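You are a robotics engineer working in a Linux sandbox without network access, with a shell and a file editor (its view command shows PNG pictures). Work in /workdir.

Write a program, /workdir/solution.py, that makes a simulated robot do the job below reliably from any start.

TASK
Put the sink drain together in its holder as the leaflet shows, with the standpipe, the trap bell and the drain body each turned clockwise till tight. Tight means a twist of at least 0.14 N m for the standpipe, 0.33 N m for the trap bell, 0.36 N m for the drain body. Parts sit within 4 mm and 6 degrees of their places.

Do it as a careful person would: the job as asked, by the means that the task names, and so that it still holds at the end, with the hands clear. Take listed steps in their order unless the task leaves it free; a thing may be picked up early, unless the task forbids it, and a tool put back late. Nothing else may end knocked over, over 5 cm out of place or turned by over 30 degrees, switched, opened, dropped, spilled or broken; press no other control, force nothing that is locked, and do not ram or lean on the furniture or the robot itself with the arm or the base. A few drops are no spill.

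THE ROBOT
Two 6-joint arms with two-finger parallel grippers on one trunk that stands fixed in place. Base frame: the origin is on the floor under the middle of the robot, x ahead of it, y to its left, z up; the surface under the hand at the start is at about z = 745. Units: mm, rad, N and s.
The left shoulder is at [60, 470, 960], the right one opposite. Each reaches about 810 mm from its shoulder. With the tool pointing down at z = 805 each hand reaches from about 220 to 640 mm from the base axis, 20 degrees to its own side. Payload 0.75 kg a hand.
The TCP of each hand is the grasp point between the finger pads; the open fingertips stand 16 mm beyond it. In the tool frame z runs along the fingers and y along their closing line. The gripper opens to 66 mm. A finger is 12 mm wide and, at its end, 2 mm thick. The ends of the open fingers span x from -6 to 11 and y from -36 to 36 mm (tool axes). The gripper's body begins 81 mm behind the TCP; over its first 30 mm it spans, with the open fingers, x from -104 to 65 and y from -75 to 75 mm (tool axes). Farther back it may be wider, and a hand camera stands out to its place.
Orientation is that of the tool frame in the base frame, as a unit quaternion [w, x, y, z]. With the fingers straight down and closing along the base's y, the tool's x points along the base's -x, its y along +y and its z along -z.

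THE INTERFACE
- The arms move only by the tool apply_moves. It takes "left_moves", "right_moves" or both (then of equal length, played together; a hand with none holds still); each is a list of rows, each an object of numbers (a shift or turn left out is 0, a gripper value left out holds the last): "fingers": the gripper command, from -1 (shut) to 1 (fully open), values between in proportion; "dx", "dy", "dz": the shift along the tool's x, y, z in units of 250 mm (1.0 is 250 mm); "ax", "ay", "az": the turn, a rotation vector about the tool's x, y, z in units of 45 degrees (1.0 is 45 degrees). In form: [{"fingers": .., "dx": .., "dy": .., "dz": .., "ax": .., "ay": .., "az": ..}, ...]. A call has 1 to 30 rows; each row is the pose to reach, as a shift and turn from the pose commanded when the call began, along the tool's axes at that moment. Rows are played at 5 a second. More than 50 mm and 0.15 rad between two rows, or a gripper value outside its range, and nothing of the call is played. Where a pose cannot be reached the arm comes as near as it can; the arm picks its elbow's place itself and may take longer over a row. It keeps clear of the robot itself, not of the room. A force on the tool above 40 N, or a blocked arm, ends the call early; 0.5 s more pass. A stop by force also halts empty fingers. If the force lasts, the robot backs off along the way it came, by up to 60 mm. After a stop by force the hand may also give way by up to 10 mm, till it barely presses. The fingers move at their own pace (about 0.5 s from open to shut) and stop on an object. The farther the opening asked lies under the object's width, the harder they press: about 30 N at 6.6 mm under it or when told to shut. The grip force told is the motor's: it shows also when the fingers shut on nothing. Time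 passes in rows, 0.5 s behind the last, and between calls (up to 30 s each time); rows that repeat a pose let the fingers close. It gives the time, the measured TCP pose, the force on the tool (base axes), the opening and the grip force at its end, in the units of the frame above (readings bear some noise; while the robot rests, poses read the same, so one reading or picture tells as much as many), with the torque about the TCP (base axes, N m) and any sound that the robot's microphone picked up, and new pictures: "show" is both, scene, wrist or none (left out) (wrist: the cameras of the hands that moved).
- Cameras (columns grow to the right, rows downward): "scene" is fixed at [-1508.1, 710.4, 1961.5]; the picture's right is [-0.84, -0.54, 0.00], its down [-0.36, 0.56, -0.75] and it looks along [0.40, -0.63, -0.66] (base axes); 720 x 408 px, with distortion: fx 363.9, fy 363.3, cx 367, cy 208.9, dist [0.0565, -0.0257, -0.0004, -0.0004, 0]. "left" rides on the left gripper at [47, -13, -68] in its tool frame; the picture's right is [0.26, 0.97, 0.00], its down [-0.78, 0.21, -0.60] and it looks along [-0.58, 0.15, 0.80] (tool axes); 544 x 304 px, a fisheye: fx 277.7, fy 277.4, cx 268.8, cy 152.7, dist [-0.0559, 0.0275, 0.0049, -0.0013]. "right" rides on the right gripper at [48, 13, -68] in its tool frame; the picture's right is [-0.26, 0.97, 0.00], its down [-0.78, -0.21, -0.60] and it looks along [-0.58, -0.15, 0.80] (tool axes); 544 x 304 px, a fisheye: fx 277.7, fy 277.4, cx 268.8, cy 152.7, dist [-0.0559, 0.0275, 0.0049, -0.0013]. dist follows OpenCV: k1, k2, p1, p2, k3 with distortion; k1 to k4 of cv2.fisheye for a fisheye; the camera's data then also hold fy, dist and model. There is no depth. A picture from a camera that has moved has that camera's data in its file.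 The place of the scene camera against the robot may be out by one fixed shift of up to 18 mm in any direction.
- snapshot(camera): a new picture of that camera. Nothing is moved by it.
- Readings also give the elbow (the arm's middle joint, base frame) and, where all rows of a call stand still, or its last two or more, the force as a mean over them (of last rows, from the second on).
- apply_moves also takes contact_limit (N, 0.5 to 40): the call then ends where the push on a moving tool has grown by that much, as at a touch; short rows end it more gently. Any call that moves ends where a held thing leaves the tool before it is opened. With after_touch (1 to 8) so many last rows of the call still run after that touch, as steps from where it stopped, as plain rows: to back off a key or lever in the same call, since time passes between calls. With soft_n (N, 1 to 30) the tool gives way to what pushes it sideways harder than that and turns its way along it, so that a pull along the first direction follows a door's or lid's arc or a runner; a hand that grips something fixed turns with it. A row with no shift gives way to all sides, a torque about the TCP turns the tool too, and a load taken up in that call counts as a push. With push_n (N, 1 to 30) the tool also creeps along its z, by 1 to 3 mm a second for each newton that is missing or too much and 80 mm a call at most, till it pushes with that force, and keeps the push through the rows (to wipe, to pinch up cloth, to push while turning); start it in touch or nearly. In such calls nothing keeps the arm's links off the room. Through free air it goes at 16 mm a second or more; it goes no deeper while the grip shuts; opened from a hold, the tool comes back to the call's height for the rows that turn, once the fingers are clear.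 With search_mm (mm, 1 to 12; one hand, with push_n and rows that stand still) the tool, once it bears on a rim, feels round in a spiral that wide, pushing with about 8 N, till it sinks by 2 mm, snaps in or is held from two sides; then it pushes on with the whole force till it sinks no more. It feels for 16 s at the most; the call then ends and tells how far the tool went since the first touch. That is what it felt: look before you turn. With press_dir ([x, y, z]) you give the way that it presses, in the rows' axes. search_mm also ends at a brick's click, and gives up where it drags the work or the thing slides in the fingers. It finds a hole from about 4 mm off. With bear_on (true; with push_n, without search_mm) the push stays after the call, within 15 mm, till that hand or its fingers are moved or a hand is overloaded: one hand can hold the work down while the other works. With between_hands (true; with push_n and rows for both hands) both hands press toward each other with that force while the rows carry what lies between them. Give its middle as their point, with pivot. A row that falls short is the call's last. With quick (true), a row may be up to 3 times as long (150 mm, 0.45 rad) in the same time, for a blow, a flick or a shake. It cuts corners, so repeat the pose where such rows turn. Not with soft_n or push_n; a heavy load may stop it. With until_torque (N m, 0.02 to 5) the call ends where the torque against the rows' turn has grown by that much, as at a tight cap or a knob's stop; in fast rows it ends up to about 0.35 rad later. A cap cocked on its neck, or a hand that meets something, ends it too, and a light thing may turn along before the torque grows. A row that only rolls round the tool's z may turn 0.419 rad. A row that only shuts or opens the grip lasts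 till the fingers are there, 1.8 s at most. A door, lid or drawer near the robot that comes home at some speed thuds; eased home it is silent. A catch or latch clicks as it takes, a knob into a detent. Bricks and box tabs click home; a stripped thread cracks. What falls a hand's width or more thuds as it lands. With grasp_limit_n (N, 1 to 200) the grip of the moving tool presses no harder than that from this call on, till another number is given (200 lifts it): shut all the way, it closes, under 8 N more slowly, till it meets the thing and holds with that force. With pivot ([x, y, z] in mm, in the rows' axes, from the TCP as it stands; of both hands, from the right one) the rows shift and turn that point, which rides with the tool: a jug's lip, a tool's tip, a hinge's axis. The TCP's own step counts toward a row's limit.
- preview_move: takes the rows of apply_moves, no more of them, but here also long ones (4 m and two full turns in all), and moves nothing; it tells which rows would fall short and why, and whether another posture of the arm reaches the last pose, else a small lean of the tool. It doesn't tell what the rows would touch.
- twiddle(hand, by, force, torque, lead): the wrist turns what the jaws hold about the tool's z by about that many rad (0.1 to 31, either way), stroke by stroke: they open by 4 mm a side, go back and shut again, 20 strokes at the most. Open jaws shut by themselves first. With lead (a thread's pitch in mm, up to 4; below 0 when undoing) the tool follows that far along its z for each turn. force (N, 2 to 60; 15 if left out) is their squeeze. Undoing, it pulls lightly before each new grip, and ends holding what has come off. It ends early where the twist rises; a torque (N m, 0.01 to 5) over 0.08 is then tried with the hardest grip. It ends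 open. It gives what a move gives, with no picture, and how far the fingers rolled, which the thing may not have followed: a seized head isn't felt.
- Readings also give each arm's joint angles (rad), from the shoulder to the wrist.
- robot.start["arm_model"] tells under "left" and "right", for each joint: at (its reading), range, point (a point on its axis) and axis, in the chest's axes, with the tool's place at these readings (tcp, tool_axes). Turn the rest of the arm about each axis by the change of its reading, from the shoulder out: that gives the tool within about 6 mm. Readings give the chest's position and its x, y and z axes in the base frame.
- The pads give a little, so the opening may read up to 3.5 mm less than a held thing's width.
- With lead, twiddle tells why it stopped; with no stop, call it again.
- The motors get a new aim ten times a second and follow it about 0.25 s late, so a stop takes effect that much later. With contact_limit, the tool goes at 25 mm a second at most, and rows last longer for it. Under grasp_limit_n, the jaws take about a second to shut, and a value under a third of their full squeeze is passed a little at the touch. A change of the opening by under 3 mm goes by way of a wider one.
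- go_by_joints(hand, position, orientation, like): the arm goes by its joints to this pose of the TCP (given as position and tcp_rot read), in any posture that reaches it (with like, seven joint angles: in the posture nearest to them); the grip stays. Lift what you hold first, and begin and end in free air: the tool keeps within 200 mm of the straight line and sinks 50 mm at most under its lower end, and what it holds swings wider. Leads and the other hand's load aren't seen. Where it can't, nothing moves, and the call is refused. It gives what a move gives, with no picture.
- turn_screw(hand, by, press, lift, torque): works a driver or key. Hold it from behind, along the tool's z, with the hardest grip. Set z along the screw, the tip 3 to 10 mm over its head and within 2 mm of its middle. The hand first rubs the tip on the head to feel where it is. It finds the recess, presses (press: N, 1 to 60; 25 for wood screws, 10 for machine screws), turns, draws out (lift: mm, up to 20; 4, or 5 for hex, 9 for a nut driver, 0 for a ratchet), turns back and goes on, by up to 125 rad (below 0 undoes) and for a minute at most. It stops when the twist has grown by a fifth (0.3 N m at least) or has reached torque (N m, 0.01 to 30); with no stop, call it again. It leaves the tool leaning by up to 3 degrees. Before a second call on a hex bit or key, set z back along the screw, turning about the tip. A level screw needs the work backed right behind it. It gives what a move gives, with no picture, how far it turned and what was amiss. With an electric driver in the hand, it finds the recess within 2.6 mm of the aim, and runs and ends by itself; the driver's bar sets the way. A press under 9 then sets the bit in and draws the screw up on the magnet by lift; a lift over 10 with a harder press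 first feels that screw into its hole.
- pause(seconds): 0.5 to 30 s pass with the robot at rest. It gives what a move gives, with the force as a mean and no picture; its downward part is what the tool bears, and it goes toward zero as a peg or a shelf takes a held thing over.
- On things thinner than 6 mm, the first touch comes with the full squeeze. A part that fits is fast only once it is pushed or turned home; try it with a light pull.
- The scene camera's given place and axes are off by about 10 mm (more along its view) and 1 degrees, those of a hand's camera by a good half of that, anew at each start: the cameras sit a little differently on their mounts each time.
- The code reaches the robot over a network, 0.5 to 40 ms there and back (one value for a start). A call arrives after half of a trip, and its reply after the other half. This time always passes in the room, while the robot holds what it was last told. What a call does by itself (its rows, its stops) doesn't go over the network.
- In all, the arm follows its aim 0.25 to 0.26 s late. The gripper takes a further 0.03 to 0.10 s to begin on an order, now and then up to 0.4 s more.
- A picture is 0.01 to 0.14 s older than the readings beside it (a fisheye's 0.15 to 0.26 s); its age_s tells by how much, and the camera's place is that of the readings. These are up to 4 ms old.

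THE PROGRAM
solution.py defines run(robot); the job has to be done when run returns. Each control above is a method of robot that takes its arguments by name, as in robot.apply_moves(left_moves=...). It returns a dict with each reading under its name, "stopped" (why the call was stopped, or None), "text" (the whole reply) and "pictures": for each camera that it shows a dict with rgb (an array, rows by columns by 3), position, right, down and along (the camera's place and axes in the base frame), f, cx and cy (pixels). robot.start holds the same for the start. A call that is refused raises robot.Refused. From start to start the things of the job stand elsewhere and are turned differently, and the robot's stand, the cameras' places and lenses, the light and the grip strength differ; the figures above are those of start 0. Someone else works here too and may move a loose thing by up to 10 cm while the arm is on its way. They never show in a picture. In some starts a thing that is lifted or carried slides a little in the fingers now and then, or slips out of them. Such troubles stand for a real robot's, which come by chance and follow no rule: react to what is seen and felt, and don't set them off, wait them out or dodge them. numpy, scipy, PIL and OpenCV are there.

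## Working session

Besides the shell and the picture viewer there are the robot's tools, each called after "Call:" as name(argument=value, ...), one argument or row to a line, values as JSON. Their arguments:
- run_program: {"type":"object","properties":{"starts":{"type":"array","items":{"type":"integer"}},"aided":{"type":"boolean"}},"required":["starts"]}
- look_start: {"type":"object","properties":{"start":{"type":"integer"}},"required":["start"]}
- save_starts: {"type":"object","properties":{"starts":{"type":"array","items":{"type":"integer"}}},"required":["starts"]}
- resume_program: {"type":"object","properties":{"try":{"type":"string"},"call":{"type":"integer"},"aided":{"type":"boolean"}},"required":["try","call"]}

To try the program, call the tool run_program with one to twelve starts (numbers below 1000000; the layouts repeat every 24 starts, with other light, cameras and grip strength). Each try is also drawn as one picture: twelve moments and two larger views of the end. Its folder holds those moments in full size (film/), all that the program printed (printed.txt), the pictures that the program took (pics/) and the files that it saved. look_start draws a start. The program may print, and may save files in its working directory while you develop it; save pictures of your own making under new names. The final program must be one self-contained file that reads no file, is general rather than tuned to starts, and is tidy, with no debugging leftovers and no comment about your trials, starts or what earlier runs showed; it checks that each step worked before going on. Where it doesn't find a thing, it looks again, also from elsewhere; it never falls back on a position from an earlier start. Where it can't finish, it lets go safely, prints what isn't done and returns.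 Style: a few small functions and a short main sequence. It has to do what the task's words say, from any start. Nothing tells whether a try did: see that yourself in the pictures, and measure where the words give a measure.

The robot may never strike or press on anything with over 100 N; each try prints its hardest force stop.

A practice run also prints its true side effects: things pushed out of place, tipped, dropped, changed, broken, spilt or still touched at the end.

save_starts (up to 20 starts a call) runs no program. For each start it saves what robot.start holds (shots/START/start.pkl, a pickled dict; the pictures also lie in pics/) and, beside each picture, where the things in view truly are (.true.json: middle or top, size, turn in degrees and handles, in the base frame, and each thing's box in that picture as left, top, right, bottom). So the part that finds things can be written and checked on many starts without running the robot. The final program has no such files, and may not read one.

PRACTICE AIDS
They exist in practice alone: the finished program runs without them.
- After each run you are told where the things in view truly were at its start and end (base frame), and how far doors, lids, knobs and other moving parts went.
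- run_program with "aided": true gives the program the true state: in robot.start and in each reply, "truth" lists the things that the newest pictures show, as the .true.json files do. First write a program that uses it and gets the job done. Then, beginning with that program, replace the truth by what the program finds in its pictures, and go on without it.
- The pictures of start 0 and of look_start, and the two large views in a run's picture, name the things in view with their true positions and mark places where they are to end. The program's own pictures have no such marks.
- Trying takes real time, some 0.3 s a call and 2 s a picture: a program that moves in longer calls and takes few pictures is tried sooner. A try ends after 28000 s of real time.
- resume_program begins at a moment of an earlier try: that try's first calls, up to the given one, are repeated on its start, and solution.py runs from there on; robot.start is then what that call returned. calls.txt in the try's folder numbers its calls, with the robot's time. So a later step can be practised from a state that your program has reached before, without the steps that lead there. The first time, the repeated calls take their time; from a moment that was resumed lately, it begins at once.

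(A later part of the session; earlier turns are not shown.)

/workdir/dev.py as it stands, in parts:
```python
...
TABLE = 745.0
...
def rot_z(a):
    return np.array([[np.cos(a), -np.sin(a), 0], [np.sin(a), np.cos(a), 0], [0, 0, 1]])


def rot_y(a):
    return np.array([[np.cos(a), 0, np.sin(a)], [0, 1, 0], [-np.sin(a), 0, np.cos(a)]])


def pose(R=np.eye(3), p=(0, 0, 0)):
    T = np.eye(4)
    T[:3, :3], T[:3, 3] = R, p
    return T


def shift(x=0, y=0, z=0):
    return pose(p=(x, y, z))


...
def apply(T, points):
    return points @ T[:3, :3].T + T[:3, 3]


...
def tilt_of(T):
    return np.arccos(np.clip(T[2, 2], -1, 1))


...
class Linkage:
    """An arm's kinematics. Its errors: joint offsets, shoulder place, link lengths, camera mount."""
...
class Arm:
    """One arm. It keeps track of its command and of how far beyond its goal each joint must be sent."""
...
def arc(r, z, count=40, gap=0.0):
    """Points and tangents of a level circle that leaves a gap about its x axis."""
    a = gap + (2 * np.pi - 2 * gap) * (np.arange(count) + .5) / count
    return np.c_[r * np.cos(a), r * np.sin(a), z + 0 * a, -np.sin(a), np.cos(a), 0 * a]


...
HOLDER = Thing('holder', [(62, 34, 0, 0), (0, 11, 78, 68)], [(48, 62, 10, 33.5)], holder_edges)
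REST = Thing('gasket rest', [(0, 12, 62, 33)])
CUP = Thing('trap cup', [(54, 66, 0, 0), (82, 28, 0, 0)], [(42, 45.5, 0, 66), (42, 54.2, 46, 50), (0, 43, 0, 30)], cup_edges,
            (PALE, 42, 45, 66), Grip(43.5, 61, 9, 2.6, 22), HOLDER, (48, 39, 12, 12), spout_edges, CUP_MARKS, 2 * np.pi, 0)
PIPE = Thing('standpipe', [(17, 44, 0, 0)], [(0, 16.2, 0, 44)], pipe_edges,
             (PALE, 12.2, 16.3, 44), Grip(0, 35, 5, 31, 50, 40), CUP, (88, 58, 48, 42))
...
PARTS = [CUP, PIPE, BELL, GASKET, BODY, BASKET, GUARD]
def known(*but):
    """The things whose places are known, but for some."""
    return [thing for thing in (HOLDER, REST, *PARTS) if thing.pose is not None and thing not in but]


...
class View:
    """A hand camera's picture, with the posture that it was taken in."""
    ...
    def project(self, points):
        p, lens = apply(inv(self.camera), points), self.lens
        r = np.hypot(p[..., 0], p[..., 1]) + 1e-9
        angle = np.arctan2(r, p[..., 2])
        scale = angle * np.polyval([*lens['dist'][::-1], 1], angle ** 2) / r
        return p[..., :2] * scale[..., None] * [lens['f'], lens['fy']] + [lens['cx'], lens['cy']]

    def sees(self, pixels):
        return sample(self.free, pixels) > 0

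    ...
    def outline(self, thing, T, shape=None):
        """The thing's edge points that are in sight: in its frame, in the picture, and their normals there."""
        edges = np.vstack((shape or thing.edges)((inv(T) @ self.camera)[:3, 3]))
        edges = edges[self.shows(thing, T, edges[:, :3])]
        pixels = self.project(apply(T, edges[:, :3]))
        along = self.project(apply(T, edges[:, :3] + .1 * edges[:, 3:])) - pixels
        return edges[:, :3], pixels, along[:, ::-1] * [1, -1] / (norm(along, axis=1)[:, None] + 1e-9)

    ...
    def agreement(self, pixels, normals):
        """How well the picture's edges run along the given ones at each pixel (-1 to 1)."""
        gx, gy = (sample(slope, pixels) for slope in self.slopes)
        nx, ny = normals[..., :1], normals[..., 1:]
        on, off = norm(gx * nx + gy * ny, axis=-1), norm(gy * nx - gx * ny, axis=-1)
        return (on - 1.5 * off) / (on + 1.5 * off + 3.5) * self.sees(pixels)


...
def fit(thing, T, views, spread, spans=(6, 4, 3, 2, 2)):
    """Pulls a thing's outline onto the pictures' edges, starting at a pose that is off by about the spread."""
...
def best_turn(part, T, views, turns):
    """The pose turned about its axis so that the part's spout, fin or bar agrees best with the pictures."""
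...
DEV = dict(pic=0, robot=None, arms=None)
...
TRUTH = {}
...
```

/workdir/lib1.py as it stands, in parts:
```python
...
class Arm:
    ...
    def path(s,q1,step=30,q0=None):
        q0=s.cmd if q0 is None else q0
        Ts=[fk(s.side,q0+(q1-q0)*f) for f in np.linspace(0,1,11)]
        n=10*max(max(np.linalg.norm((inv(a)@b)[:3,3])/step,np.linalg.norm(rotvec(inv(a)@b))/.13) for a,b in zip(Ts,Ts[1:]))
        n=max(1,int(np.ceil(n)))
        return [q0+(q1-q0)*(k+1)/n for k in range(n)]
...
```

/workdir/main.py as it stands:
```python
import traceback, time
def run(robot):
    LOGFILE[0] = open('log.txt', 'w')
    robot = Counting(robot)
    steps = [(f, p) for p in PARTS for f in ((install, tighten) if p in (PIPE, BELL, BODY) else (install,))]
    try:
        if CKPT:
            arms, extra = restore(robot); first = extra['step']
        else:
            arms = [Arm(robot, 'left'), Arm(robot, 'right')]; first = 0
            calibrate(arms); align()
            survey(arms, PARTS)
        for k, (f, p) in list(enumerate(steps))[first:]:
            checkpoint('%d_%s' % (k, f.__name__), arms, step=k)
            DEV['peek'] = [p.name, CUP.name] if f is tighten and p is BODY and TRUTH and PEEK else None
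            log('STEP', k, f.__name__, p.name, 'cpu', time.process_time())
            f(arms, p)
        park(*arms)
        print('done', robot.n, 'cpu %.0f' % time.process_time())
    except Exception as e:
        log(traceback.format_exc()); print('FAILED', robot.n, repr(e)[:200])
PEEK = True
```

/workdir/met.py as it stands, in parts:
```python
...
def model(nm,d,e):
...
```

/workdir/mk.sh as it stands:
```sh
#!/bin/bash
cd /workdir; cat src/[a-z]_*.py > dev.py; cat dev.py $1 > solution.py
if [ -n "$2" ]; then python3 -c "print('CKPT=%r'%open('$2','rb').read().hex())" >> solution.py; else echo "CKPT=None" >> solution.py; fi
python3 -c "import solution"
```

```bash
cd /workdir; grep -n "cut short\|SOUND" runs/033_start*/log.txt | cut -c1-330; echo; grep -n "DROPPED" runs/033_start*/log.txt | cut -c1-200
```

```text
runs/033_start26/log.txt:56:cut short left None (left hand out of reach, approached as far as the arm can: row 7 (row 7: the arm would meet the robot's body; short by 4.0 mm and 0.0 rad)) [-1.31  0.48  2.32  1.5   1.24  1.63] [-1.31  0.26  2.33  1.44  1.27  1.82] [-1.31  0.58  2.3   1.54  1.23  1.54] 128
runs/033_start26/log.txt:57:cut short left None (left hand out of reach, approached as far as the arm can: row 1 (row 1: the arm would meet the robot's body; short by 7.0 mm and 0.0 rad)) [-1.31  0.48  2.32  1.5   1.24  1.62] [-1.31  0.51  2.31  1.52  1.24  1.6 ] [-1.31  0.58  2.3   1.54  1.23  1.54] 130
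runs/033_start28/log.txt:54:SOUND 125 heard: thud
runs/033_start28/log.txt:55:SOUND 126 heard: thud
runs/033_start28/log.txt:61:cut short right None (right hand out of reach, approached as far as the arm can: row 7 (row 7: the arm would meet the robot's body; short by 9.0 mm and 0.0 rad)) [ 1.54  0.74  1.61 -1.3   1.5   1.38] [ 1.54  0.61  1.62 -1.31  1.53  1.28] [ 1.54  0.85  1.58 -1.33  1.49  1.47] 148
runs/033_start28/log.txt:62:cut short right None (right hand out of reach, approached as far as the arm can: row 1 (row 1: the arm would meet the robot's body; short by 10.0 mm and 0.0 rad)) [ 1.54  0.75  1.61 -1.31  1.5   1.39] [ 1.54  0.76  1.6  -1.32  1.5   1.41] [ 1.54  0.85  1.58 -1.33  1.49  1.47] 150
runs/033_start31/log.txt:48:cut short left None (left hand out of reach, approached as far as the arm can: row 7 (row 7: the arm would meet the robot's body; short by 13.0 mm and 0.0 rad)) [-1.32  0.54  1.86  0.9   1.21  1.62] [-1.32  0.41  1.85  0.88  1.29  1.71] [-1.32  0.62  1.86  0.93  1.16  1.54] 107
runs/033_start31/log.txt:49:cut short left None (left hand out of reach, approached as far as the arm can: row 1 (row 1: the arm would meet the robot's body; short by 9.0 mm and 0.0 rad)) [-1.32  0.54  1.86  0.9   1.21  1.61] [-1.32  0.55  1.86  0.91  1.2   1.59] [-1.32  0.62  1.86  0.93  1.16  1.54] 109
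runs/033_start32/log.txt:51:SOUND 107 heard: thud
runs/033_start33/log.txt:43:SOUND 80 heard: thud, thud
runs/033_start33/log.txt:44:SOUND 81 heard: thud
runs/033_start6/log.txt:58:cut short right stopped in row 11 (right hand): the held thing left the tool; the commanded pose is now the measured one () [ 0.52  0.33  1.57  0.02  0.79 -0.01] [ 0.52  0.39  1.66  0.02  0.59 -0.01] [ 0.52  0.31  1.56  0.02  0.79 -0.01] 137

runs/033_start24/log.txt:44:DROPPED trap cup side ((355.00 92.00 794.00) -107.00 80 (726.00 861.00))
runs/033_start24/log.txt:50:DROPPED standpipe side ((470.00 -113.00 761.00) -178.00 89 (740.00 782.00))
runs/033_start24/log.txt:51:DROPPED trap bell NATURAL no hand can take the trap bell to its place ((281.00 64.00 774.00) -93.00 0 (745.00 803.00))
runs/033_start24/log.txt:56:DROPPED drain body side ((493.00 179.00 792.00) -29.00 0 (745.00 840.00))
runs/033_start25/log.txt:44:DROPPED trap cup holder ((545.00 -67.00 803.00) -50.00 13 (753.00 852.00))
runs/033_start25/log.txt:50:DROPPED standpipe side ((466.00 -309.00 761.00) -61.00 89 (738.00 783.00))
runs/033_start25/log.txt:55:DROPPED trap bell side ((491.00 71.00 774.00) -64.00 90 (741.00 807.00))
runs/033_start25/log.txt:60:DROPPED drain body side ((516.00 -268.00 802.00) -153.00 86 (718.00 885.00))
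runs/033_start26/log.txt:45:DROPPED trap cup side ((489.00 229.00 778.00) -77.00 0 (745.00 811.00))
runs/033_start26/log.txt:51:DROPPED standpipe side ((334.00 -80.00 767.00) 72.00 0 (745.00 789.00))
runs/033_start26/log.txt:58:DROPPED trap bell NATURAL the left arm was stopped on its way to [316. 240. 810.] ((339.00 240.00 774.00) -125.00 0 (745.00 803.00))
runs/033_start26/log.txt:63:DROPPED drain body side ((529.00 -182.00 792.00) -127.00 0 (745.00 840.00))
runs/033_start28/log.txt:43:DROPPED trap cup side ((541.00 230.00 778.00) 40.00 0 (745.00 811.00))
runs/033_start28/log.txt:49:DROPPED standpipe side ((376.00 152.00 761.00) -174.00 89 (738.00 783.00))
runs/033_start28/log.txt:56:DROPPED trap bell side ((294.00 931.00 29.00) 148.00 90 (-12.00 70.00))
runs/033_start28/log.txt:63:DROPPED strainer basket NATURAL the right arm was stopped on its way to [267. -47. 831.] ((290.00 -71.00 763.00) -134.00 0 (745.00 781.00))
runs/033_start29/log.txt:42:DROPPED trap cup side ((674.00 318.00 778.00) 76.00 0 (745.00 811.00))
runs/033_start29/log.txt:48:DROPPED standpipe side ((492.00 328.00 761.00) 97.00 89 (738.00 783.00))
runs/033_start29/log.txt:53:DROPPED trap bell side ((399.00 8.00 771.00) -180.00 149 (732.00 811.00))
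runs/033_start29/log.txt:58:DROPPED strainer basket side ((437.00 183.00 763.00) 24.00 0 (745.00 781.00))
runs/033_start3/log.txt:44:DROPPED standpipe side ((432.00 224.00 761.00) -134.00 89 (740.00 782.00))
runs/033_start3/log.txt:49:DROPPED trap bell side ((520.00 101.00 774.00) 114.00 90 (736.00 812.00))
runs/033_start3/log.txt:54:DROPPED trap cup side ((547.00 166.00 778.00) -63.00 0 (745.00 811.00))
runs/033_start3/log.txt:60:DROPPED drain body side ((608.00 -190.00 792.00) -90.00 0 (745.00 840.00))
runs/033_start31/log.txt:42:DROPPED trap cup side ((504.00 196.00 778.00) 131.00 0 (745.00 811.00))
runs/033_start31/log.txt:50:DROPPED standpipe NATURAL the left arm was stopped on its way to [296. 162. 800.] ((343.00 150.00 767.00) -122.00 0 (745.00 789.00))
runs/033_start31/log.txt:55:DROPPED trap bell side ((341.00 206.00 774.00) -91.00 90 (744.00 805.00))
runs/033_start31/log.txt:60:DROPPED drain body side ((528.00 -325.00 802.00) -154.00 86 (715.00 888.00))
runs/033_start32/log.txt:43:DROPPED trap cup side ((519.00 160.00 778.00) -7.00 0 (745.00 811.00))
runs/033_start32/log.txt:46:DROPPED standpipe NATURAL the standpipe is not where it was ((312.00 214.00 767.00) -110.00 0 (745.00 789.00))
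runs/033_start32/log.txt:52:DROPPED trap bell side ((510.00 984.00 29.00) -16.00 90 (-12.00 70.00))
runs/033_start32/log.txt:57:DROPPED strainer basket side ((468.00 -364.00 763.00) -154.00 0 (745.00 781.00))
runs/033_start33/log.txt:45:DROPPED trap cup side ((320.00 1114.00 33.00) -148.00 0 (0.00 66.00))
runs/033_start33/log.txt:51:DROPPED standpipe side ((481.00 202.00 761.00) -81.00 89 (745.00 777.00))
runs/033_start33/log.txt:56:DROPPED trap bell side ((466.00 301.00 771.00) 39.00 149 (732.00 811.00))
runs/033_start33/log.txt:61:DROPPED drain body side ((499.00 -51.00 813.00) 86.00 65 (729.00 896.00))
runs/033_start34/log.txt:44:DROPPED trap cup side ((467.00 207.00 778.00) 39.00 0 (745.00 811.00))
runs/033_start34/log.txt:50:DROPPED standpipe side ((371.00 -28.00 761.00) 27.00 89 (738.00 783.00))
runs/033_start34/log.txt:51:DROPPED trap bell NATURAL no hand can take the trap bell to its place ((401.00 250.00 774.00) -3.00 0 (745.00 803.00))
runs/033_start34/log.txt:56:DROPPED drain body side ((502.00 -255.00 792.00) -161.00 0 (745.00 840.00))
runs/033_start35/log.txt:43:DROPPED trap cup holder ((481.00 39.00 803.00) -167.00 13 (753.00 852.00))
runs/033_start35/log.txt:49:DROPPED standpipe side ((458.00 208.00 761.00) -124.00 89 (740.00 782.00))
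runs/033_start35/log.txt:54:DROPPED trap bell side ((524.00 297.00 771.00) -80.00 149 (732.00 811.00))
runs/033_start35/log.txt:59:DROPPED strainer basket side ((405.00 196.00 763.00) 44.00 0 (745.00 781.00))
runs/033_start6/log.txt:44:DROPPED standpipe side ((427.00 -317.00 761.00) -8.00 89 (738.00 783.00))
runs/033_start6/log.txt:47:DROPPED trap bell NATURAL the trap bell is not where it was ((566.00 -115.00 774.00) -141.00 0 (745.00 803.00))
runs/033_start6/log.txt:52:DROPPED trap cup side ((235.00 143.00 778.00) -143.00 0 (745.00 811.00))
runs/033_start6/log.txt:59:DROPPED drain body NATURAL the drain body has slipped out of the fingers ((516.00 -185.00 809.00) 60.00 22 (737.00 881.00))
```

```bash
cd /workdir; sed -n 53,59p runs/033_start6/log.txt | cut -c1-250; sed -n 128,140p runs/033_start6/calls.txt; cat > solution.py <<'E'
import numpy as np
from scipy.spatial.transform import Rotation
def run(robot):
    o = robot.start
    def tr(o): return [(t['centre'], t['yaw'], t['tilt']) for t in o.get('truth', []) if t['name'] == 'drain body']
    for k in range(14):
        R = Rotation.from_quat(np.roll(o['right_tcp_rot'], -1)).as_matrix()
        d = R.T @ [0, 0, 10] / 250
        o = robot.apply_moves(right_moves=[dict(dx=d[0], dy=d[1], dz=d[2])], show='wrist')
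        print(o['t'], o['right_position'], o['right_gripper_width'], o['right_grip_force'], o['stopped'], tr(o))
        if o['right_gripper_width'] < 1: break
E
```

```text
CHECKPOINT 0_cupdown 125
  near drain body [ 102.75 -143.25   -0.64] tilt 0.05 (0.85 96) 0.88 96 ERR [-1.  -0.3 -0.6] yaw 0.0 truetilt 0 #128
  near drain body [ 102.86 -143.26   -0.48] tilt 0.07 (0.87 160) 0.98 64 ERR [-0.9 -0.3 -0.5] yaw 0.0 truetilt 0 #131
  at [0.89 0.05 0.1  0.   0.13 0.16]
  shut 11.60 32.50 [-0.15  0.16  0.26 -0.   -0.15 -0.04] 0.01
cut short right stopped in row 11 (right hand): the held thing left the tool; the commanded pose is now the measured one () [ 0.52  0.33  1.57  0.02  0.79 -0.01] [ 0.52  0.39  1.66  0.02  0.59 -0.01] [ 0.52  0.31  1.56  0.02  0.79 -0.01] 137
DROPPED drain body NATURAL the drain body has slipped out of the fingers ((516.00 -185.00 809.00) 60.00 22 (737.00 881.00))
128 341.3 s apply_moves
129 343.6 s apply_moves
130 345.9 s apply_moves
131 346.6 s apply_moves
132 348.9 s apply_moves
133 351.6 s apply_moves
134 353.9 s apply_moves
135 355.2 s apply_moves
136 358.2 s apply_moves
137 360.9 s apply_moves
138 361.7 s go_by_joints
139 365.6 s apply_moves
140 369.2 s apply_moves
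```

Call:
resume_program(
  try="033_start6",
  call=136,
  aided=true,
)

```text
start 6: the program ran to its end; ended at 362 s after 5 calls; force stops 0; side effects: none; picture: runs/034_start6/film.png
truly, at the start (base frame, mm): trap cup middle [528.0, 133.0, 778.0], turned -100.0 degrees; gasket middle [333.0, -300.0, 759.0], turned -94.0 degrees; strainer basket middle [334.0, -437.0, 763.0], turned -85.0 degrees; splash guard middle [304.0, -167.0, 758.0], turned -85.0 degrees; standpipe middle [333.0, 10.0, 767.0], turned -173.0 degrees; trap bell middle [559.0, -28.0, 774.0], turned -136.0 degrees; drain body middle [545.0, -252.0, 792.0], turned 69.0 degrees; gasket rest middle [333.0, -300.0, 751.0], turned -94.0 degrees; valve plate middle [361.0, -615.0, 750.0], turned -90.0 degrees
truly, at the end (base frame, mm): trap cup middle [235.0, 143.0, 778.0], turned -143.0 degrees; gasket middle [332.0, -300.0, 759.0], turned -94.0 degrees; strainer basket middle [334.0, -437.0, 763.0], turned -85.0 degrees; splash guard middle [304.0, -167.0, 758.0], turned -85.0 degrees; standpipe middle [427.0, -317.0, 761.0], turned -8.0 degrees; trap bell middle [566.0, -115.0, 774.0], turned -141.0 degrees; drain body middle [519.0, -202.0, 809.0], turned 60.0 degrees; gasket rest middle [332.0, -300.0, 751.0], turned -94.0 degrees; leaflet middle [745.0, -38.0, 878.0], turned -87.0 degrees
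358.9 [511.3, -208.1, 872.1] 11.2 33.4 None [([534.0, -251.0, 811.0], 65.0, 7)]
359.7 [510.1, -208.7, 881.3] 11.2 32.5 None [([533.0, -251.0, 820.0], 65.0, 7)]
360.4 [511.0, -208.3, 891.0] 11.2 32.9 None [([533.0, -251.0, 830.0], 65.0, 7)]
361.2 [510.4, -208.6, 899.3] 11.2 32.8 None [([532.0, -251.0, 838.0], 65.0, 7)]
361.9 [511.4, -208.2, 914.1] 0.2 25.8 None [([519.0, -202.0, 809.0], 60.0, 22)]
```

```bash
cd /workdir; ./mk.sh main.py; cat > st.py <<'E'
"""offline access to stashed views"""
import pickle, glob, numpy as np, cv2
import dev
from dev import *
class FakeArm:
    pass
def load(path):
    d = pickle.load(open(path, 'rb'))
    arms = {}
    for side, m, cam in d['arms']:
        a = Arm.__new__(Arm); a.side = side; a.nominal = Linkage(side); a.model = Linkage(side); a.model.__dict__.update(m); a.camera = cam; a.width = 66; a.load = None
        arms[side] = a
    for t in (HOLDER, REST, *PARTS): t.pose = d['poses'][t.name]
    views = []
    for v in d['views']:
        a = arms[v['side']]; a.q = a.goal = v['q']
        w = View(a, v['lens']); w.camera = v['camera']; w.free = np.unpackbits(v['free']).reshape(w.free.shape); views.append(w)
    dev.TRUTH.clear(); dev.TRUTH.update(d['truth']); DEV['W'] = d['W']
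    return views, [p for p in PARTS if p.name in d['parts']], [arms.get('left'), arms.get('right')]
def centre(part):
    return apply(DEV['W'], np.array(dev.TRUTH[part.name]['centre'], float))
E
python3 - <<'E'
import sys; sys.path.insert(0,'/workdir')
from st import *
ims=[]
for s,idx in (25,(1,2,4,5)),(6,(4,5)):
    views,parts,arms=load(glob.glob(f'/workdir/runs/033_start{s}/s*_drop_*.pkl')[0])
    for i in idx: ims.append(cv2.resize(views[i].lens['rgb'][::-1,::-1,::-1],None,fx=1.45,fy=1.45,interpolation=cv2.INTER_CUBIC))
cv2.imwrite('/workdir/v/a.png',np.vstack([np.hstack(ims[i:i+2]) for i in (0,2,4)]))
E
```

```text
(no output)
```

View /workdir/v/a.png

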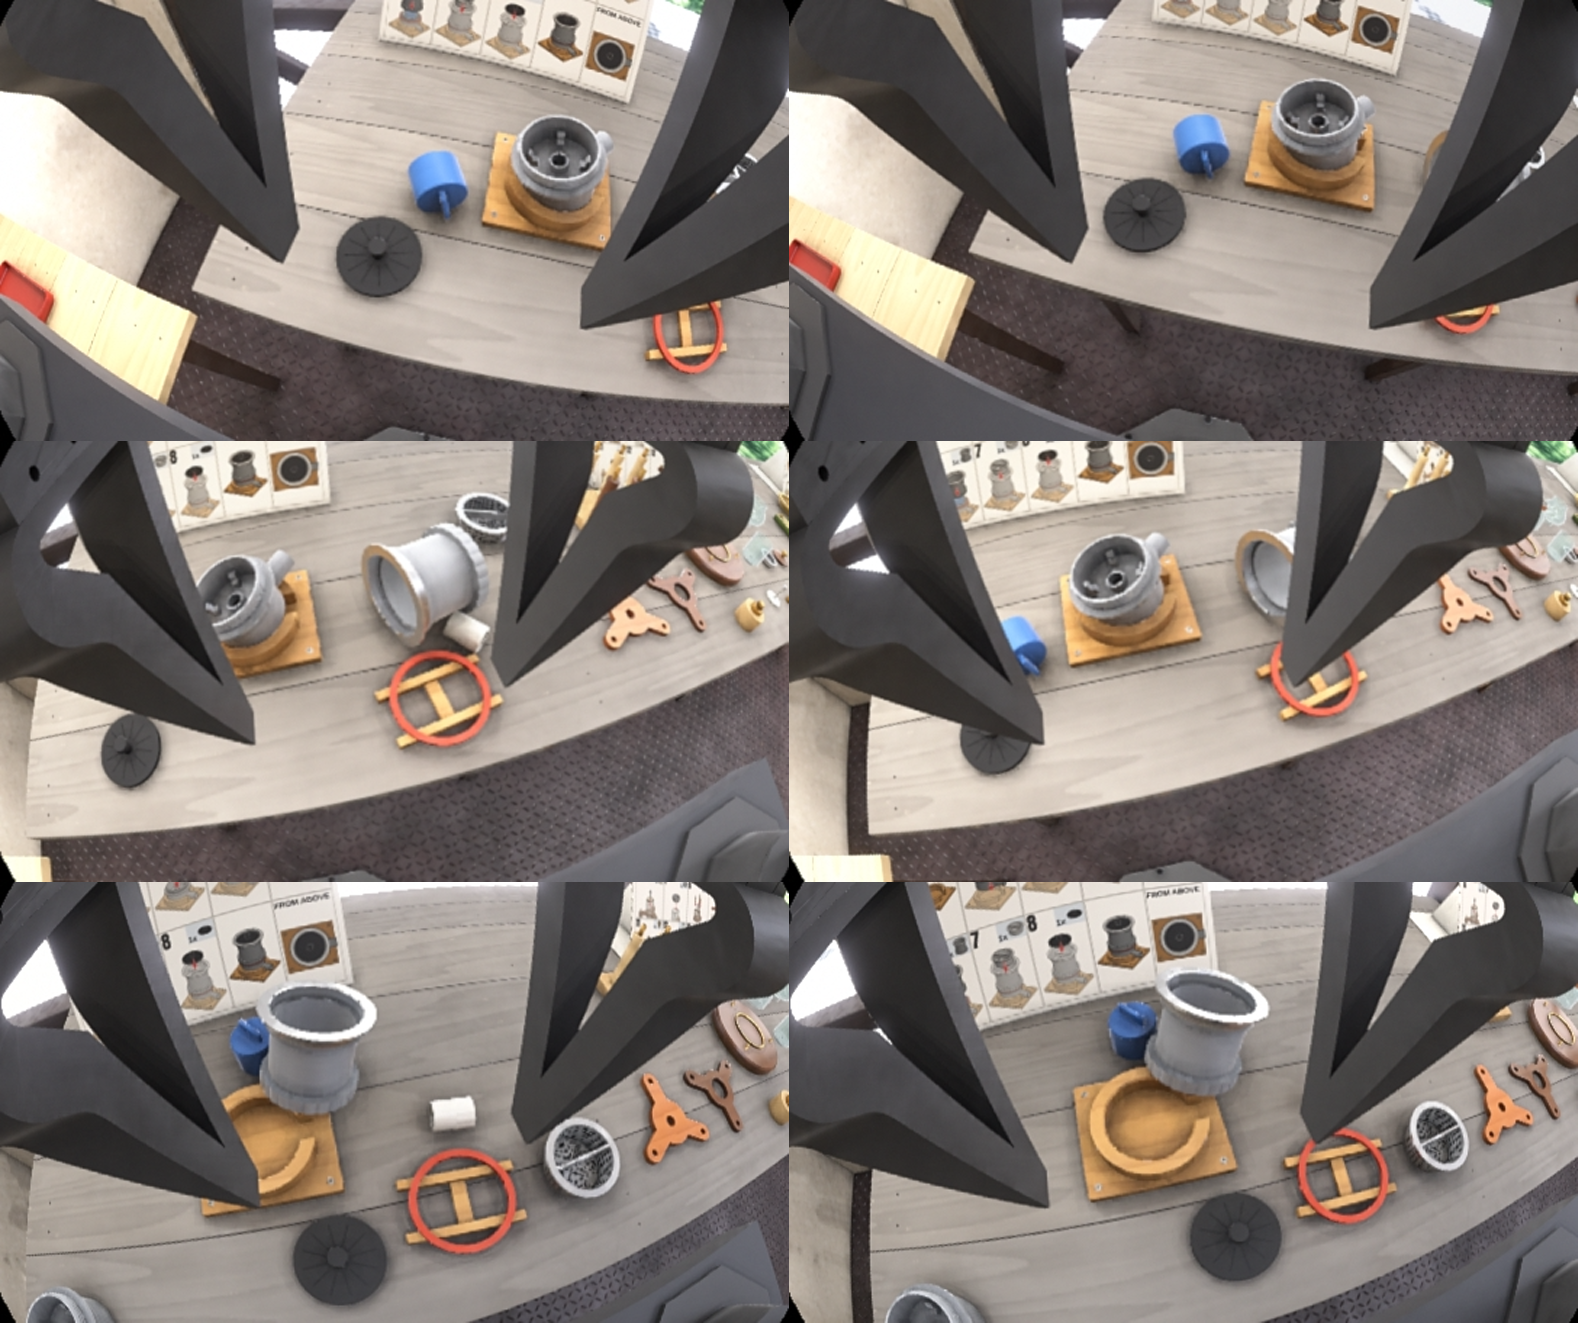

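```bash
cd /workdir; cat > tum.py <<'E'
import sys, time
from st import *

def tumbled(part, views, near, dbg=None):
    """Fits of a part that has fallen near a point, and leans or lies there."""
    _, radius, _, top = part.tubes[0][:2] + (0, part.bulk[0][1])
    hull = np.vstack([arc(outer, z, 16)[:, :3] for _, outer, *ends in part.tubes for z in ends]) - [0, 0, top / 2]
    turns = [rot_z(a) @ rot_y(rad(tilt)) for tilt, count in ((0, 1), (15, 6), (30, 12), (60, 16), (88, 24))
             for a in np.arange(count) * 2 * np.pi / count]
    moves = np.mgrid[-30:31:4, -30:31:4, 0:1].reshape(3, -1).T
    cells = [*near[:2], TABLE] + np.mgrid[-180:181:60, -180:181:60, 0:1].reshape(3, -1).T
    for cell in sorted(cells, key=lambda cell: norm(cell - near)):
        block = cell + np.mgrid[-70:71:35, -70:71:35, 20:21].reshape(3, -1).T
        view = max(views, key=lambda v: v.sees(v.project(block)).mean() - norm(v.camera[:3, 3] - cell) / 1500)
        under = max([thing.pose[2, 3] + thing.bulk[0][1] - TABLE for thing in known(part) if norm(thing.pose[:2, 3] - cell[:2]) < 90], default=0)
        tries = []
        for R, height in product(turns, np.arange(0, under + 12, 25)):
            middle = cell + [0, 0, height - (hull @ R[2]).min()]
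            T = pose(R, middle) @ shift(z=-top / 2)
            _, pixels, normals = view.outline(part, T)
            if len(pixels) > 20:
                score = view.agreement(pixels + (view.project(middle + moves) - view.project(middle))[:, None], normals).sum(1)
                tries.append((score.max() / (len(pixels) + 30), shift(*moves[score.argmax()]) @ T))
        for score, T in sorted(tries, key=lambda item: -item[0])[:4]:
            T = fit(part, T, [view], [10, 10, 15, .2, .2, .001], (8, 6, 4, 3)).pose
            T = fit(part, T, views, [10, 10, 15, .2, .2, .001], (9, 6, 4)).pose
            T = best_turn(part, T, views, np.arange(0, part.period, rad(6)))
            yield score, fit(part, T, views, [4, 4, 4, .1, .1, .001], (4, 3, 2, 2))

if __name__ == '__main__':
    rng = np.random.default_rng(0)
    for s in map(int, sys.argv[2:]):
        path = glob.glob(f'/workdir/runs/033_start{s}/s*_drop_*.pkl')[0]
        views, parts, arms = load(path)
        for part in parts:
            t = dev.TRUTH[part.name]
            if not 5 < t['tilt'] < 120 or t['centre'][2] < 700 or part.name[-4:] not in sys.argv[1]: continue
            c = centre(part); a = rng.uniform(0, 7); near = c + [70 * np.cos(a), 70 * np.sin(a), 0]
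            t0 = time.process_time(); res = []
            for k, (score, f) in enumerate(tumbled(part, views[:6], near)):
                mid = apply(f.pose, np.array([14 * (part is CUP), 0, part.bulk[0][1] / 2]))
                res.append((f.quality, f.count, score, norm(mid - c), np.degrees(tilt_of(f.pose)), k // 4))
                if k == 35: break
            res.sort(reverse=True)
            print(s, part.name, t['tilt'], '%.0fs' % (time.process_time() - t0), ' | '.join('q%.2f n%d s%.2f e%.0f t%.0f c%d' % r for r in res[:3]), '|| false', ['%.2f n%d s%.2f' % r[:3] for r in res if r[3] > 15][:1], flush=True)
E
(OMP_NUM_THREADS=1 python3 tum.py " cup,body,bell,pipe" 25 35 24 > /tmp/t1.txt 2>&1 &  OMP_NUM_THREADS=1 python3 tum.py " cup,body,bell,pipe" 6 31 33 3 > /tmp/t2.txt 2>&1; wait); cat /tmp/t1.txt /tmp/t2.txt
```

```text
25 trap cup 14 40s q0.85 n581 s0.26 e1 t15 c3 | q0.82 n581 s0.24 e1 t15 c3 | q0.81 n582 s0.25 e1 t15 c8 || false ['0.57 n413 s0.09']
25 standpipe 89 6s q0.76 n144 s0.14 e174 t62 c6 | q0.75 n165 s0.19 e152 t62 c3 | q0.74 n116 s0.21 e38 t66 c2 || false ['0.76 n144 s0.14']
25 trap bell 90 18s q0.90 n243 s0.22 e15 t89 c1 | q0.83 n285 s0.15 e1 t91 c1 | q0.83 n285 s0.25 e1 t91 c1 || false ['0.71 n253 s0.07']
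25 drain body 86 10s q0.82 n352 s0.20 e1 t87 c1 | q0.67 n384 s0.07 e145 t33 c4 | q0.66 n341 s0.11 e121 t32 c7 || false ['0.67 n384 s0.07']
35 trap cup 13 42s q0.68 n514 s0.27 e4 t16 c6 | q0.68 n512 s0.36 e4 t16 c6 | q0.68 n514 s0.23 e2 t16 c6 || false ['0.52 n344 s0.17']
35 standpipe 89 6s q0.77 n207 s0.15 e36 t54 c1 | q0.67 n181 s0.07 e156 t42 c8 | q0.64 n169 s0.09 e170 t42 c8 || false ['0.77 n207 s0.15']
24 trap cup 80 38s q0.78 n689 s0.32 e19 t80 c8 | q0.65 n540 s0.18 e11 t99 c8 | q0.48 n641 s0.16 e65 t87 c6 || false ['0.78 n689 s0.32']
24 standpipe 89 6s q0.93 n31 s0.20 e165 t67 c2 | q0.86 n53 s0.21 e136 t74 c2 | q0.85 n188 s0.27 e3 t88 c3 || false ['0.93 n31 s0.20']
6 standpipe 89 7s q1.00 n12 s0.23 e157 t73 c5 | q1.00 n12 s0.21 e164 t73 c5 | q0.93 n123 s0.27 e2 t89 c3 || false ['1.00 n12 s0.23']
6 drain body 22 11s q0.78 n349 s0.14 e2 t22 c5 | q0.76 n347 s0.30 e1 t22 c5 | q0.76 n347 s0.16 e1 t22 c3 || false ['0.50 n325 s0.25']
31 trap bell 90 18s q0.72 n385 s0.17 e3 t91 c1 | q0.68 n323 s0.23 e20 t80 c1 | q0.65 n140 s0.11 e157 t62 c8 || false ['0.68 n323 s0.23']
31 drain body 86 7s q0.83 n158 s0.28 e5 t84 c1 | q0.67 n323 s0.02 e117 t35 c7 | q0.64 n346 s0.04 e93 t35 c3 || false ['0.67 n323 s0.02']
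33 standpipe 89 6s q0.89 n156 s0.22 e2 t89 c6 | q0.76 n260 s0.04 e179 t43 c4 | q0.70 n271 s0.06 e203 t43 c7 || false ['0.76 n260 s0.04']
33 drain body 65 10s q0.86 n458 s0.26 e1 t66 c1 | q0.54 n449 s0.15 e80 t41 c3 | q0.53 n427 s0.15 e49 t40 c0 || false ['0.54 n449 s0.15']
3 standpipe 89 6s q0.83 n184 s0.28 e3 t86 c8 | q0.83 n184 s0.21 e3 t86 c3 | q0.79 n168 s0.23 e3 t94 c3 || false ['0.66 n359 s0.08']
3 trap bell 90 21s q0.91 n180 s0.18 e14 t89 c3 | q0.83 n205 s0.13 e1 t91 c3 | q0.82 n205 s0.13 e2 t91 c6 || false ['0.65 n187 s0.18']
```

```bash
cd /workdir; python3 - <<'E'
import sys; sys.path.insert(0,'/workdir')
from st import *
ims=[]
for s in (3,6,24,25,28,29,33,34,35):
    views,parts,arms=load(glob.glob(f'/workdir/runs/033_start{s}/s*_drop_*.pkl')[0])
    c=centre(PIPE)
    vs=sorted([v for v in views if v.sees(v.project(c+np.mgrid[-20:21:20,-20:21:20,0:1].reshape(3,-1).T)).all()],key=lambda v:norm(v.camera[:3,3]-c))
    for v in vs[:2]:
        u=v.project(c[None])[0]
        crop=cv2.getRectSubPix(v.lens['rgb'][:,:,::-1].copy(),(64,64),tuple(map(float,u)))
        ims.append(cv2.resize(crop[::-1,::-1],(256,256),interpolation=cv2.INTER_CUBIC))
I=cv2.imread(sorted(glob.glob('/workdir/runs/031_start9/d0*_held_*.jpg'))[4]); J=cv2.imread(sorted(glob.glob('/workdir/runs/031_start9/d0*_near_*.jpg'))[3])
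ims=ims[:12]
top=np.vstack([np.hstack(ims[i:i+6]) for i in (0,6)])
bot=cv2.resize(np.hstack([I,J]),(1536,429))
cv2.imwrite('/workdir/v/a.png',np.vstack([top,bot]))
E
```

```text
(no output)
```

View /workdir/v/a.png

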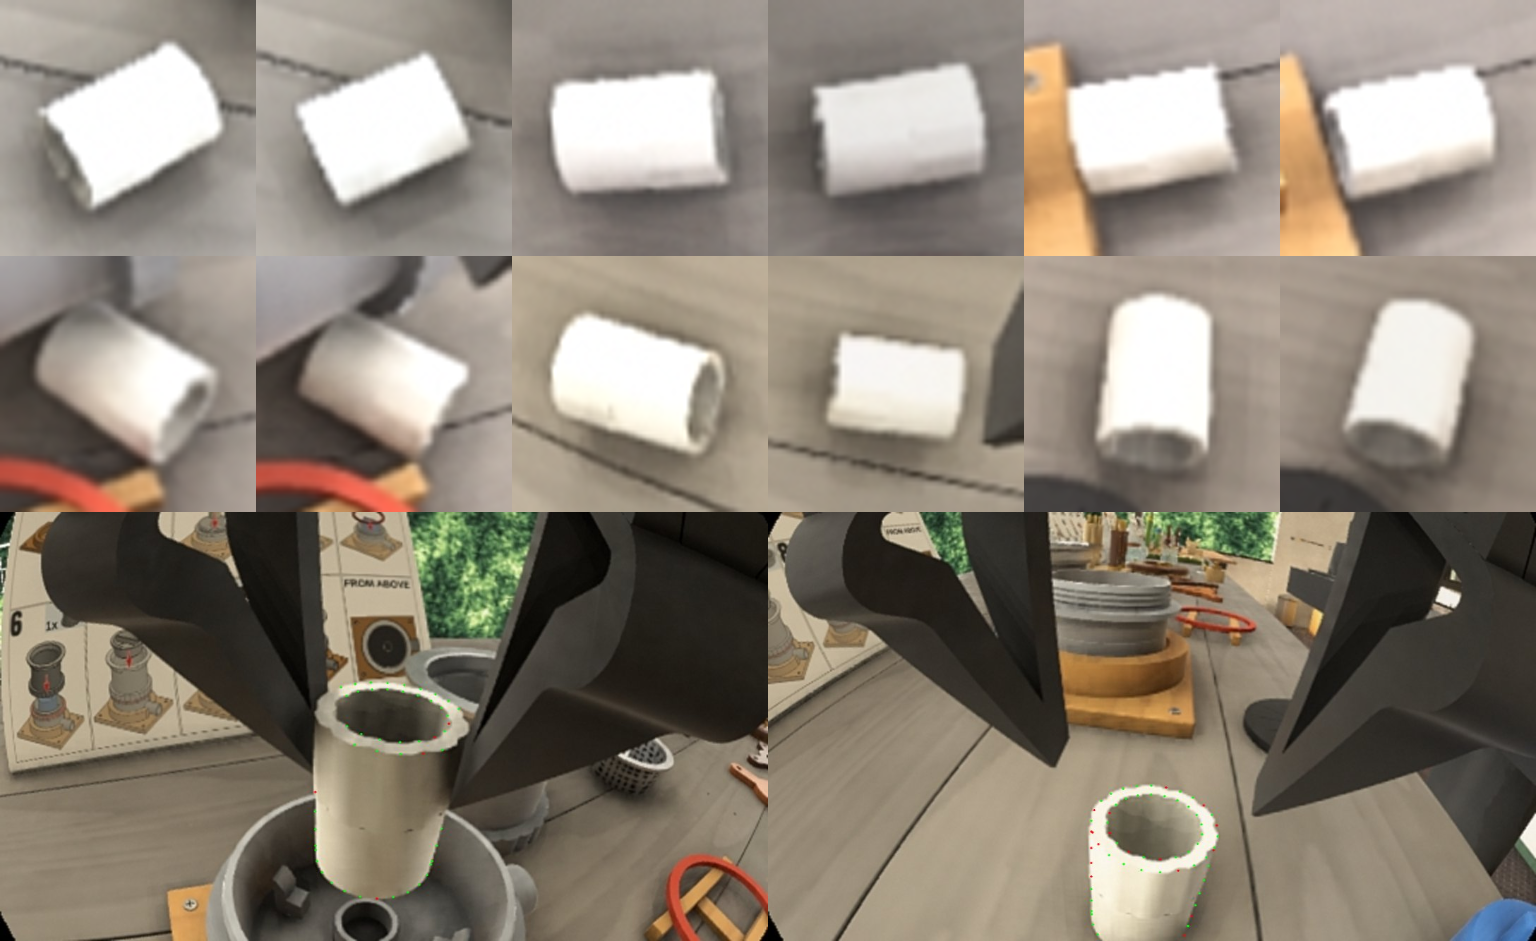

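```bash
cd /workdir; cat > tum2.py <<'E'
from tum import *
import pickle
rng = np.random.default_rng(0); out = {}
for s in map(int, sys.argv[2:]):
    path = glob.glob(f'/workdir/runs/033_start{s}/s*_drop_*.pkl')[0]
    views, parts, arms = load(path)
    for part in parts:
        t = dev.TRUTH[part.name]
        if not 5 < t['tilt'] < 120 or t['centre'][2] < 700: continue
        c = centre(part); a = rng.uniform(0, 7); near = c + [70 * np.cos(a), 70 * np.sin(a), 0]
        res = []
        for k, (score, f) in enumerate(tumbled(part, views[:6], near)):
            res.append((score, f))
            if k == 51: break
        out[s, part.name] = res
pickle.dump(out, open(sys.argv[1], 'wb'))
E
(OMP_NUM_THREADS=1 python3 tum2.py /tmp/c1.pkl 25 35 24 28 > /tmp/t1.txt 2>&1 &  OMP_NUM_THREADS=1 python3 tum2.py /tmp/c2.pkl 6 31 33 3 29 34 > /tmp/t2.txt 2>&1; wait); cat /tmp/t1.txt /tmp/t2.txt
cat > tum3.py <<'E'
from st import *
out = {**pickle.load(open('/tmp/c1.pkl','rb')), **pickle.load(open('/tmp/c2.pkl','rb'))}
for (s, name), res in out.items():
    views, parts, arms = load(glob.glob(f'/workdir/runs/033_start{s}/s*_drop_*.pkl')[0])
    part = [p for p in PARTS if p.name == name][0]; c = centre(part); R = []
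    for score, f in res:
        ag = np.concatenate([v.agreement(*v.outline(part, f.pose)[1:]) for v in views[:6]])
        mid = apply(f.pose, np.array([14 * (part is CUP), 0, part.bulk[0][1] / 2]))
        R.append((ag.sum() / (len(ag) + 100), f.quality, f.count, norm(mid - c), np.degrees(tilt_of(f.pose))))
    R.sort(reverse=True)
    print(s, name, dev.TRUTH[name]['tilt'], ' | '.join('a%.2f q%.2f n%d e%.0f t%.0f' % r for r in R[:3]), '|| false', ['a%.2f q%.2f n%d e%.0f' % r[:4] for r in R if r[3] > 10][:1])
E
python3 tum3.py
```

```text
25 trap cup 14 a0.30 q0.85 n581 e1 t15 | a0.30 q0.81 n582 e1 t15 | a0.30 q0.82 n581 e1 t15 || false ['a0.27 q0.53 n650 e20']
25 standpipe 89 a0.33 q0.66 n335 e155 t99 | a0.22 q0.75 n272 e161 t102 | a0.19 q0.76 n144 e174 t62 || false ['a0.33 q0.66 n335 e155']
25 trap bell 90 a0.30 q0.90 n243 e15 t89 | a0.24 q0.83 n285 e1 t91 | a0.24 q0.83 n285 e1 t91 || false ['a0.30 q0.90 n243 e15']
25 drain body 86 a0.34 q0.82 n352 e1 t87 | a0.19 q0.52 n337 e25 t89 | a0.15 q0.55 n224 e22 t92 || false ['a0.19 q0.52 n337 e25']
35 trap cup 13 a0.31 q0.68 n514 e4 t16 | a0.31 q0.68 n512 e4 t16 | a0.31 q0.66 n512 e3 t16 || false ['a0.29 q0.52 n344 e159']
35 standpipe 89 a0.22 q0.62 n242 e168 t43 | a0.18 q0.77 n207 e36 t54 | a0.17 q0.48 n144 e94 t25 || false ['a0.22 q0.62 n242 e168']
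24 trap cup 80 a0.50 q0.38 n606 e183 t8 | a0.32 q0.85 n78 e176 t93 | a0.32 q0.78 n689 e19 t80 || false ['a0.50 q0.38 n606 e183']
24 standpipe 89 a0.25 q0.74 n234 e107 t46 | a0.24 q0.82 n179 e13 t58 | a0.23 q0.85 n188 e3 t88 || false ['a0.25 q0.74 n234 e107']
28 standpipe 89 a0.34 q0.84 n289 e3 t88 | a0.32 q0.81 n348 e2 t91 | a0.31 q0.88 n205 e104 t109 || false ['a0.31 q0.88 n205 e104']
6 standpipe 89 a0.29 q0.93 n123 e2 t89 | a0.29 q0.92 n123 e2 t89 | a0.29 q0.92 n123 e2 t89 || false ['a0.18 q0.83 n143 e44']
6 drain body 22 a0.41 q0.76 n347 e1 t22 | a0.41 q0.76 n347 e1 t22 | a0.41 q0.76 n347 e1 t22 || false ['a0.29 q0.47 n346 e14']
31 trap bell 90 a0.23 q0.68 n323 e20 t80 | a0.21 q0.47 n347 e79 t88 | a0.17 q0.72 n385 e3 t91 || false ['a0.23 q0.68 n323 e20']
31 drain body 86 a0.22 q0.83 n158 e5 t84 | a0.19 q0.55 n234 e3 t94 | a0.18 q0.57 n185 e40 t55 || false ['a0.18 q0.57 n185 e40']
33 standpipe 89 a0.29 q0.76 n244 e180 t40 | a0.27 q0.73 n234 e173 t40 | a0.24 q0.89 n156 e2 t89 || false ['a0.29 q0.76 n244 e180']
33 drain body 65 a0.34 q0.86 n458 e1 t66 | a0.27 q0.64 n432 e113 t40 | a0.27 q0.52 n428 e71 t41 || false ['a0.27 q0.64 n432 e113']
3 standpipe 89 a0.37 q0.62 n410 e136 t99 | a0.37 q0.61 n431 e164 t98 | a0.37 q0.66 n359 e112 t99 || false ['a0.37 q0.62 n410 e136']
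3 trap bell 90 a0.22 q0.56 n218 e134 t38 | a0.21 q0.68 n255 e95 t47 | a0.20 q0.91 n180 e14 t89 || false ['a0.22 q0.56 n218 e134']
29 standpipe 89 a0.40 q0.65 n382 e167 t99 | a0.37 q0.64 n364 e166 t99 | a0.35 q0.63 n365 e164 t99 || false ['a0.40 q0.65 n382 e167']
34 standpipe 89 a0.33 q0.83 n263 e1 t87 | a0.31 q0.67 n259 e182 t43 | a0.30 q0.81 n295 e2 t89 || false ['a0.31 q0.67 n259 e182']
```

```bash
cd /workdir; ls runs/033_start25/pics/*.png | sed 's/.*\///' | tr '\n' ' '; cat > tum4.py <<'E'
from st import *
import copy
def earlier(s, views):
    pics = [p for p in sorted(glob.glob(f'/workdir/runs/033_start{s}/pics/*.png')) if '000_' not in p]
    import json
    out = []
    for v in views:
        c = [(norm(np.array(json.load(open(p[:-3] + 'json'))['position']) - v.camera[:3, 3]), p) for p in pics[:30] if v.arm.side in p]
        out.append(cv2.imread(min(c)[1])[:, :, ::-1].astype(np.float32))
    return out
def changed(image, before):
    before = before * np.median((image + 5) / (before + 5), (0, 1))
    box = np.ones((5, 5))
    excess = np.maximum(image - cv2.dilate(before, box), cv2.erode(before, box) - image).max(2)
    return cv2.GaussianBlur(cv2.dilate((cv2.blur(excess, (3, 3)) > 8).astype(np.float32), np.ones((13, 13))), (0, 0), 2)
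if __name__ == '__main__':
    ims = []
    for s, idx in (25, (1, 4)), (24, (1, 2)), (35, (0, 2)):
        views, parts, arms = load(glob.glob(f'/workdir/runs/033_start{s}/s*_drop_*.pkl')[0])
        B = earlier(s, views[:6])
        for i in idx:
            m = changed(views[i].image, B[i])[..., None]
            ims.append((views[i].image * m + (1 - m) * cv2.GaussianBlur(views[i].image, (0, 0), 12))[::-1, ::-1, ::-1])
    cv2.imwrite('v/a.png', np.vstack([np.hstack(ims[i:i + 2]) for i in (0, 2, 4)]))
E
python3 tum4.py
```

```text
000_left.png 000_right.png 000_scene.png 008_left.png 010_left.png 013_left.png 016_left.png 018_left.png 021_left.png 024_left.png 027_left.png 029_left.png 032_left.png 036_right.png 039_right.png 041_right.png 044_right.png 047_right.png 049_right.png 052_right.png 055_right.png 058_right.png 060_right.png 063_right.png 066_right.png 070_left.png 073_left.png 075_left.png 079_right.png 081_right.png 084_right.png 088_left.png 092_left.png 116_left.png 120_right.png 124_right.png 149_right.png 152_left.png 157_left.png 180_left.png 183_right.png 187_right.png 210_right.png 213_left.png 216_left.png 218_left.png 221_right.png 223_right.png 225_right.png 229_left.png 231_left.png 233_left.png 236_right.png 238_right.png 240_right.png [ WARN:0@0.697] global loadsave.cpp:1063 imwrite_ Unsupported depth image for selected encoder is fallbacked to CV_8U.
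```

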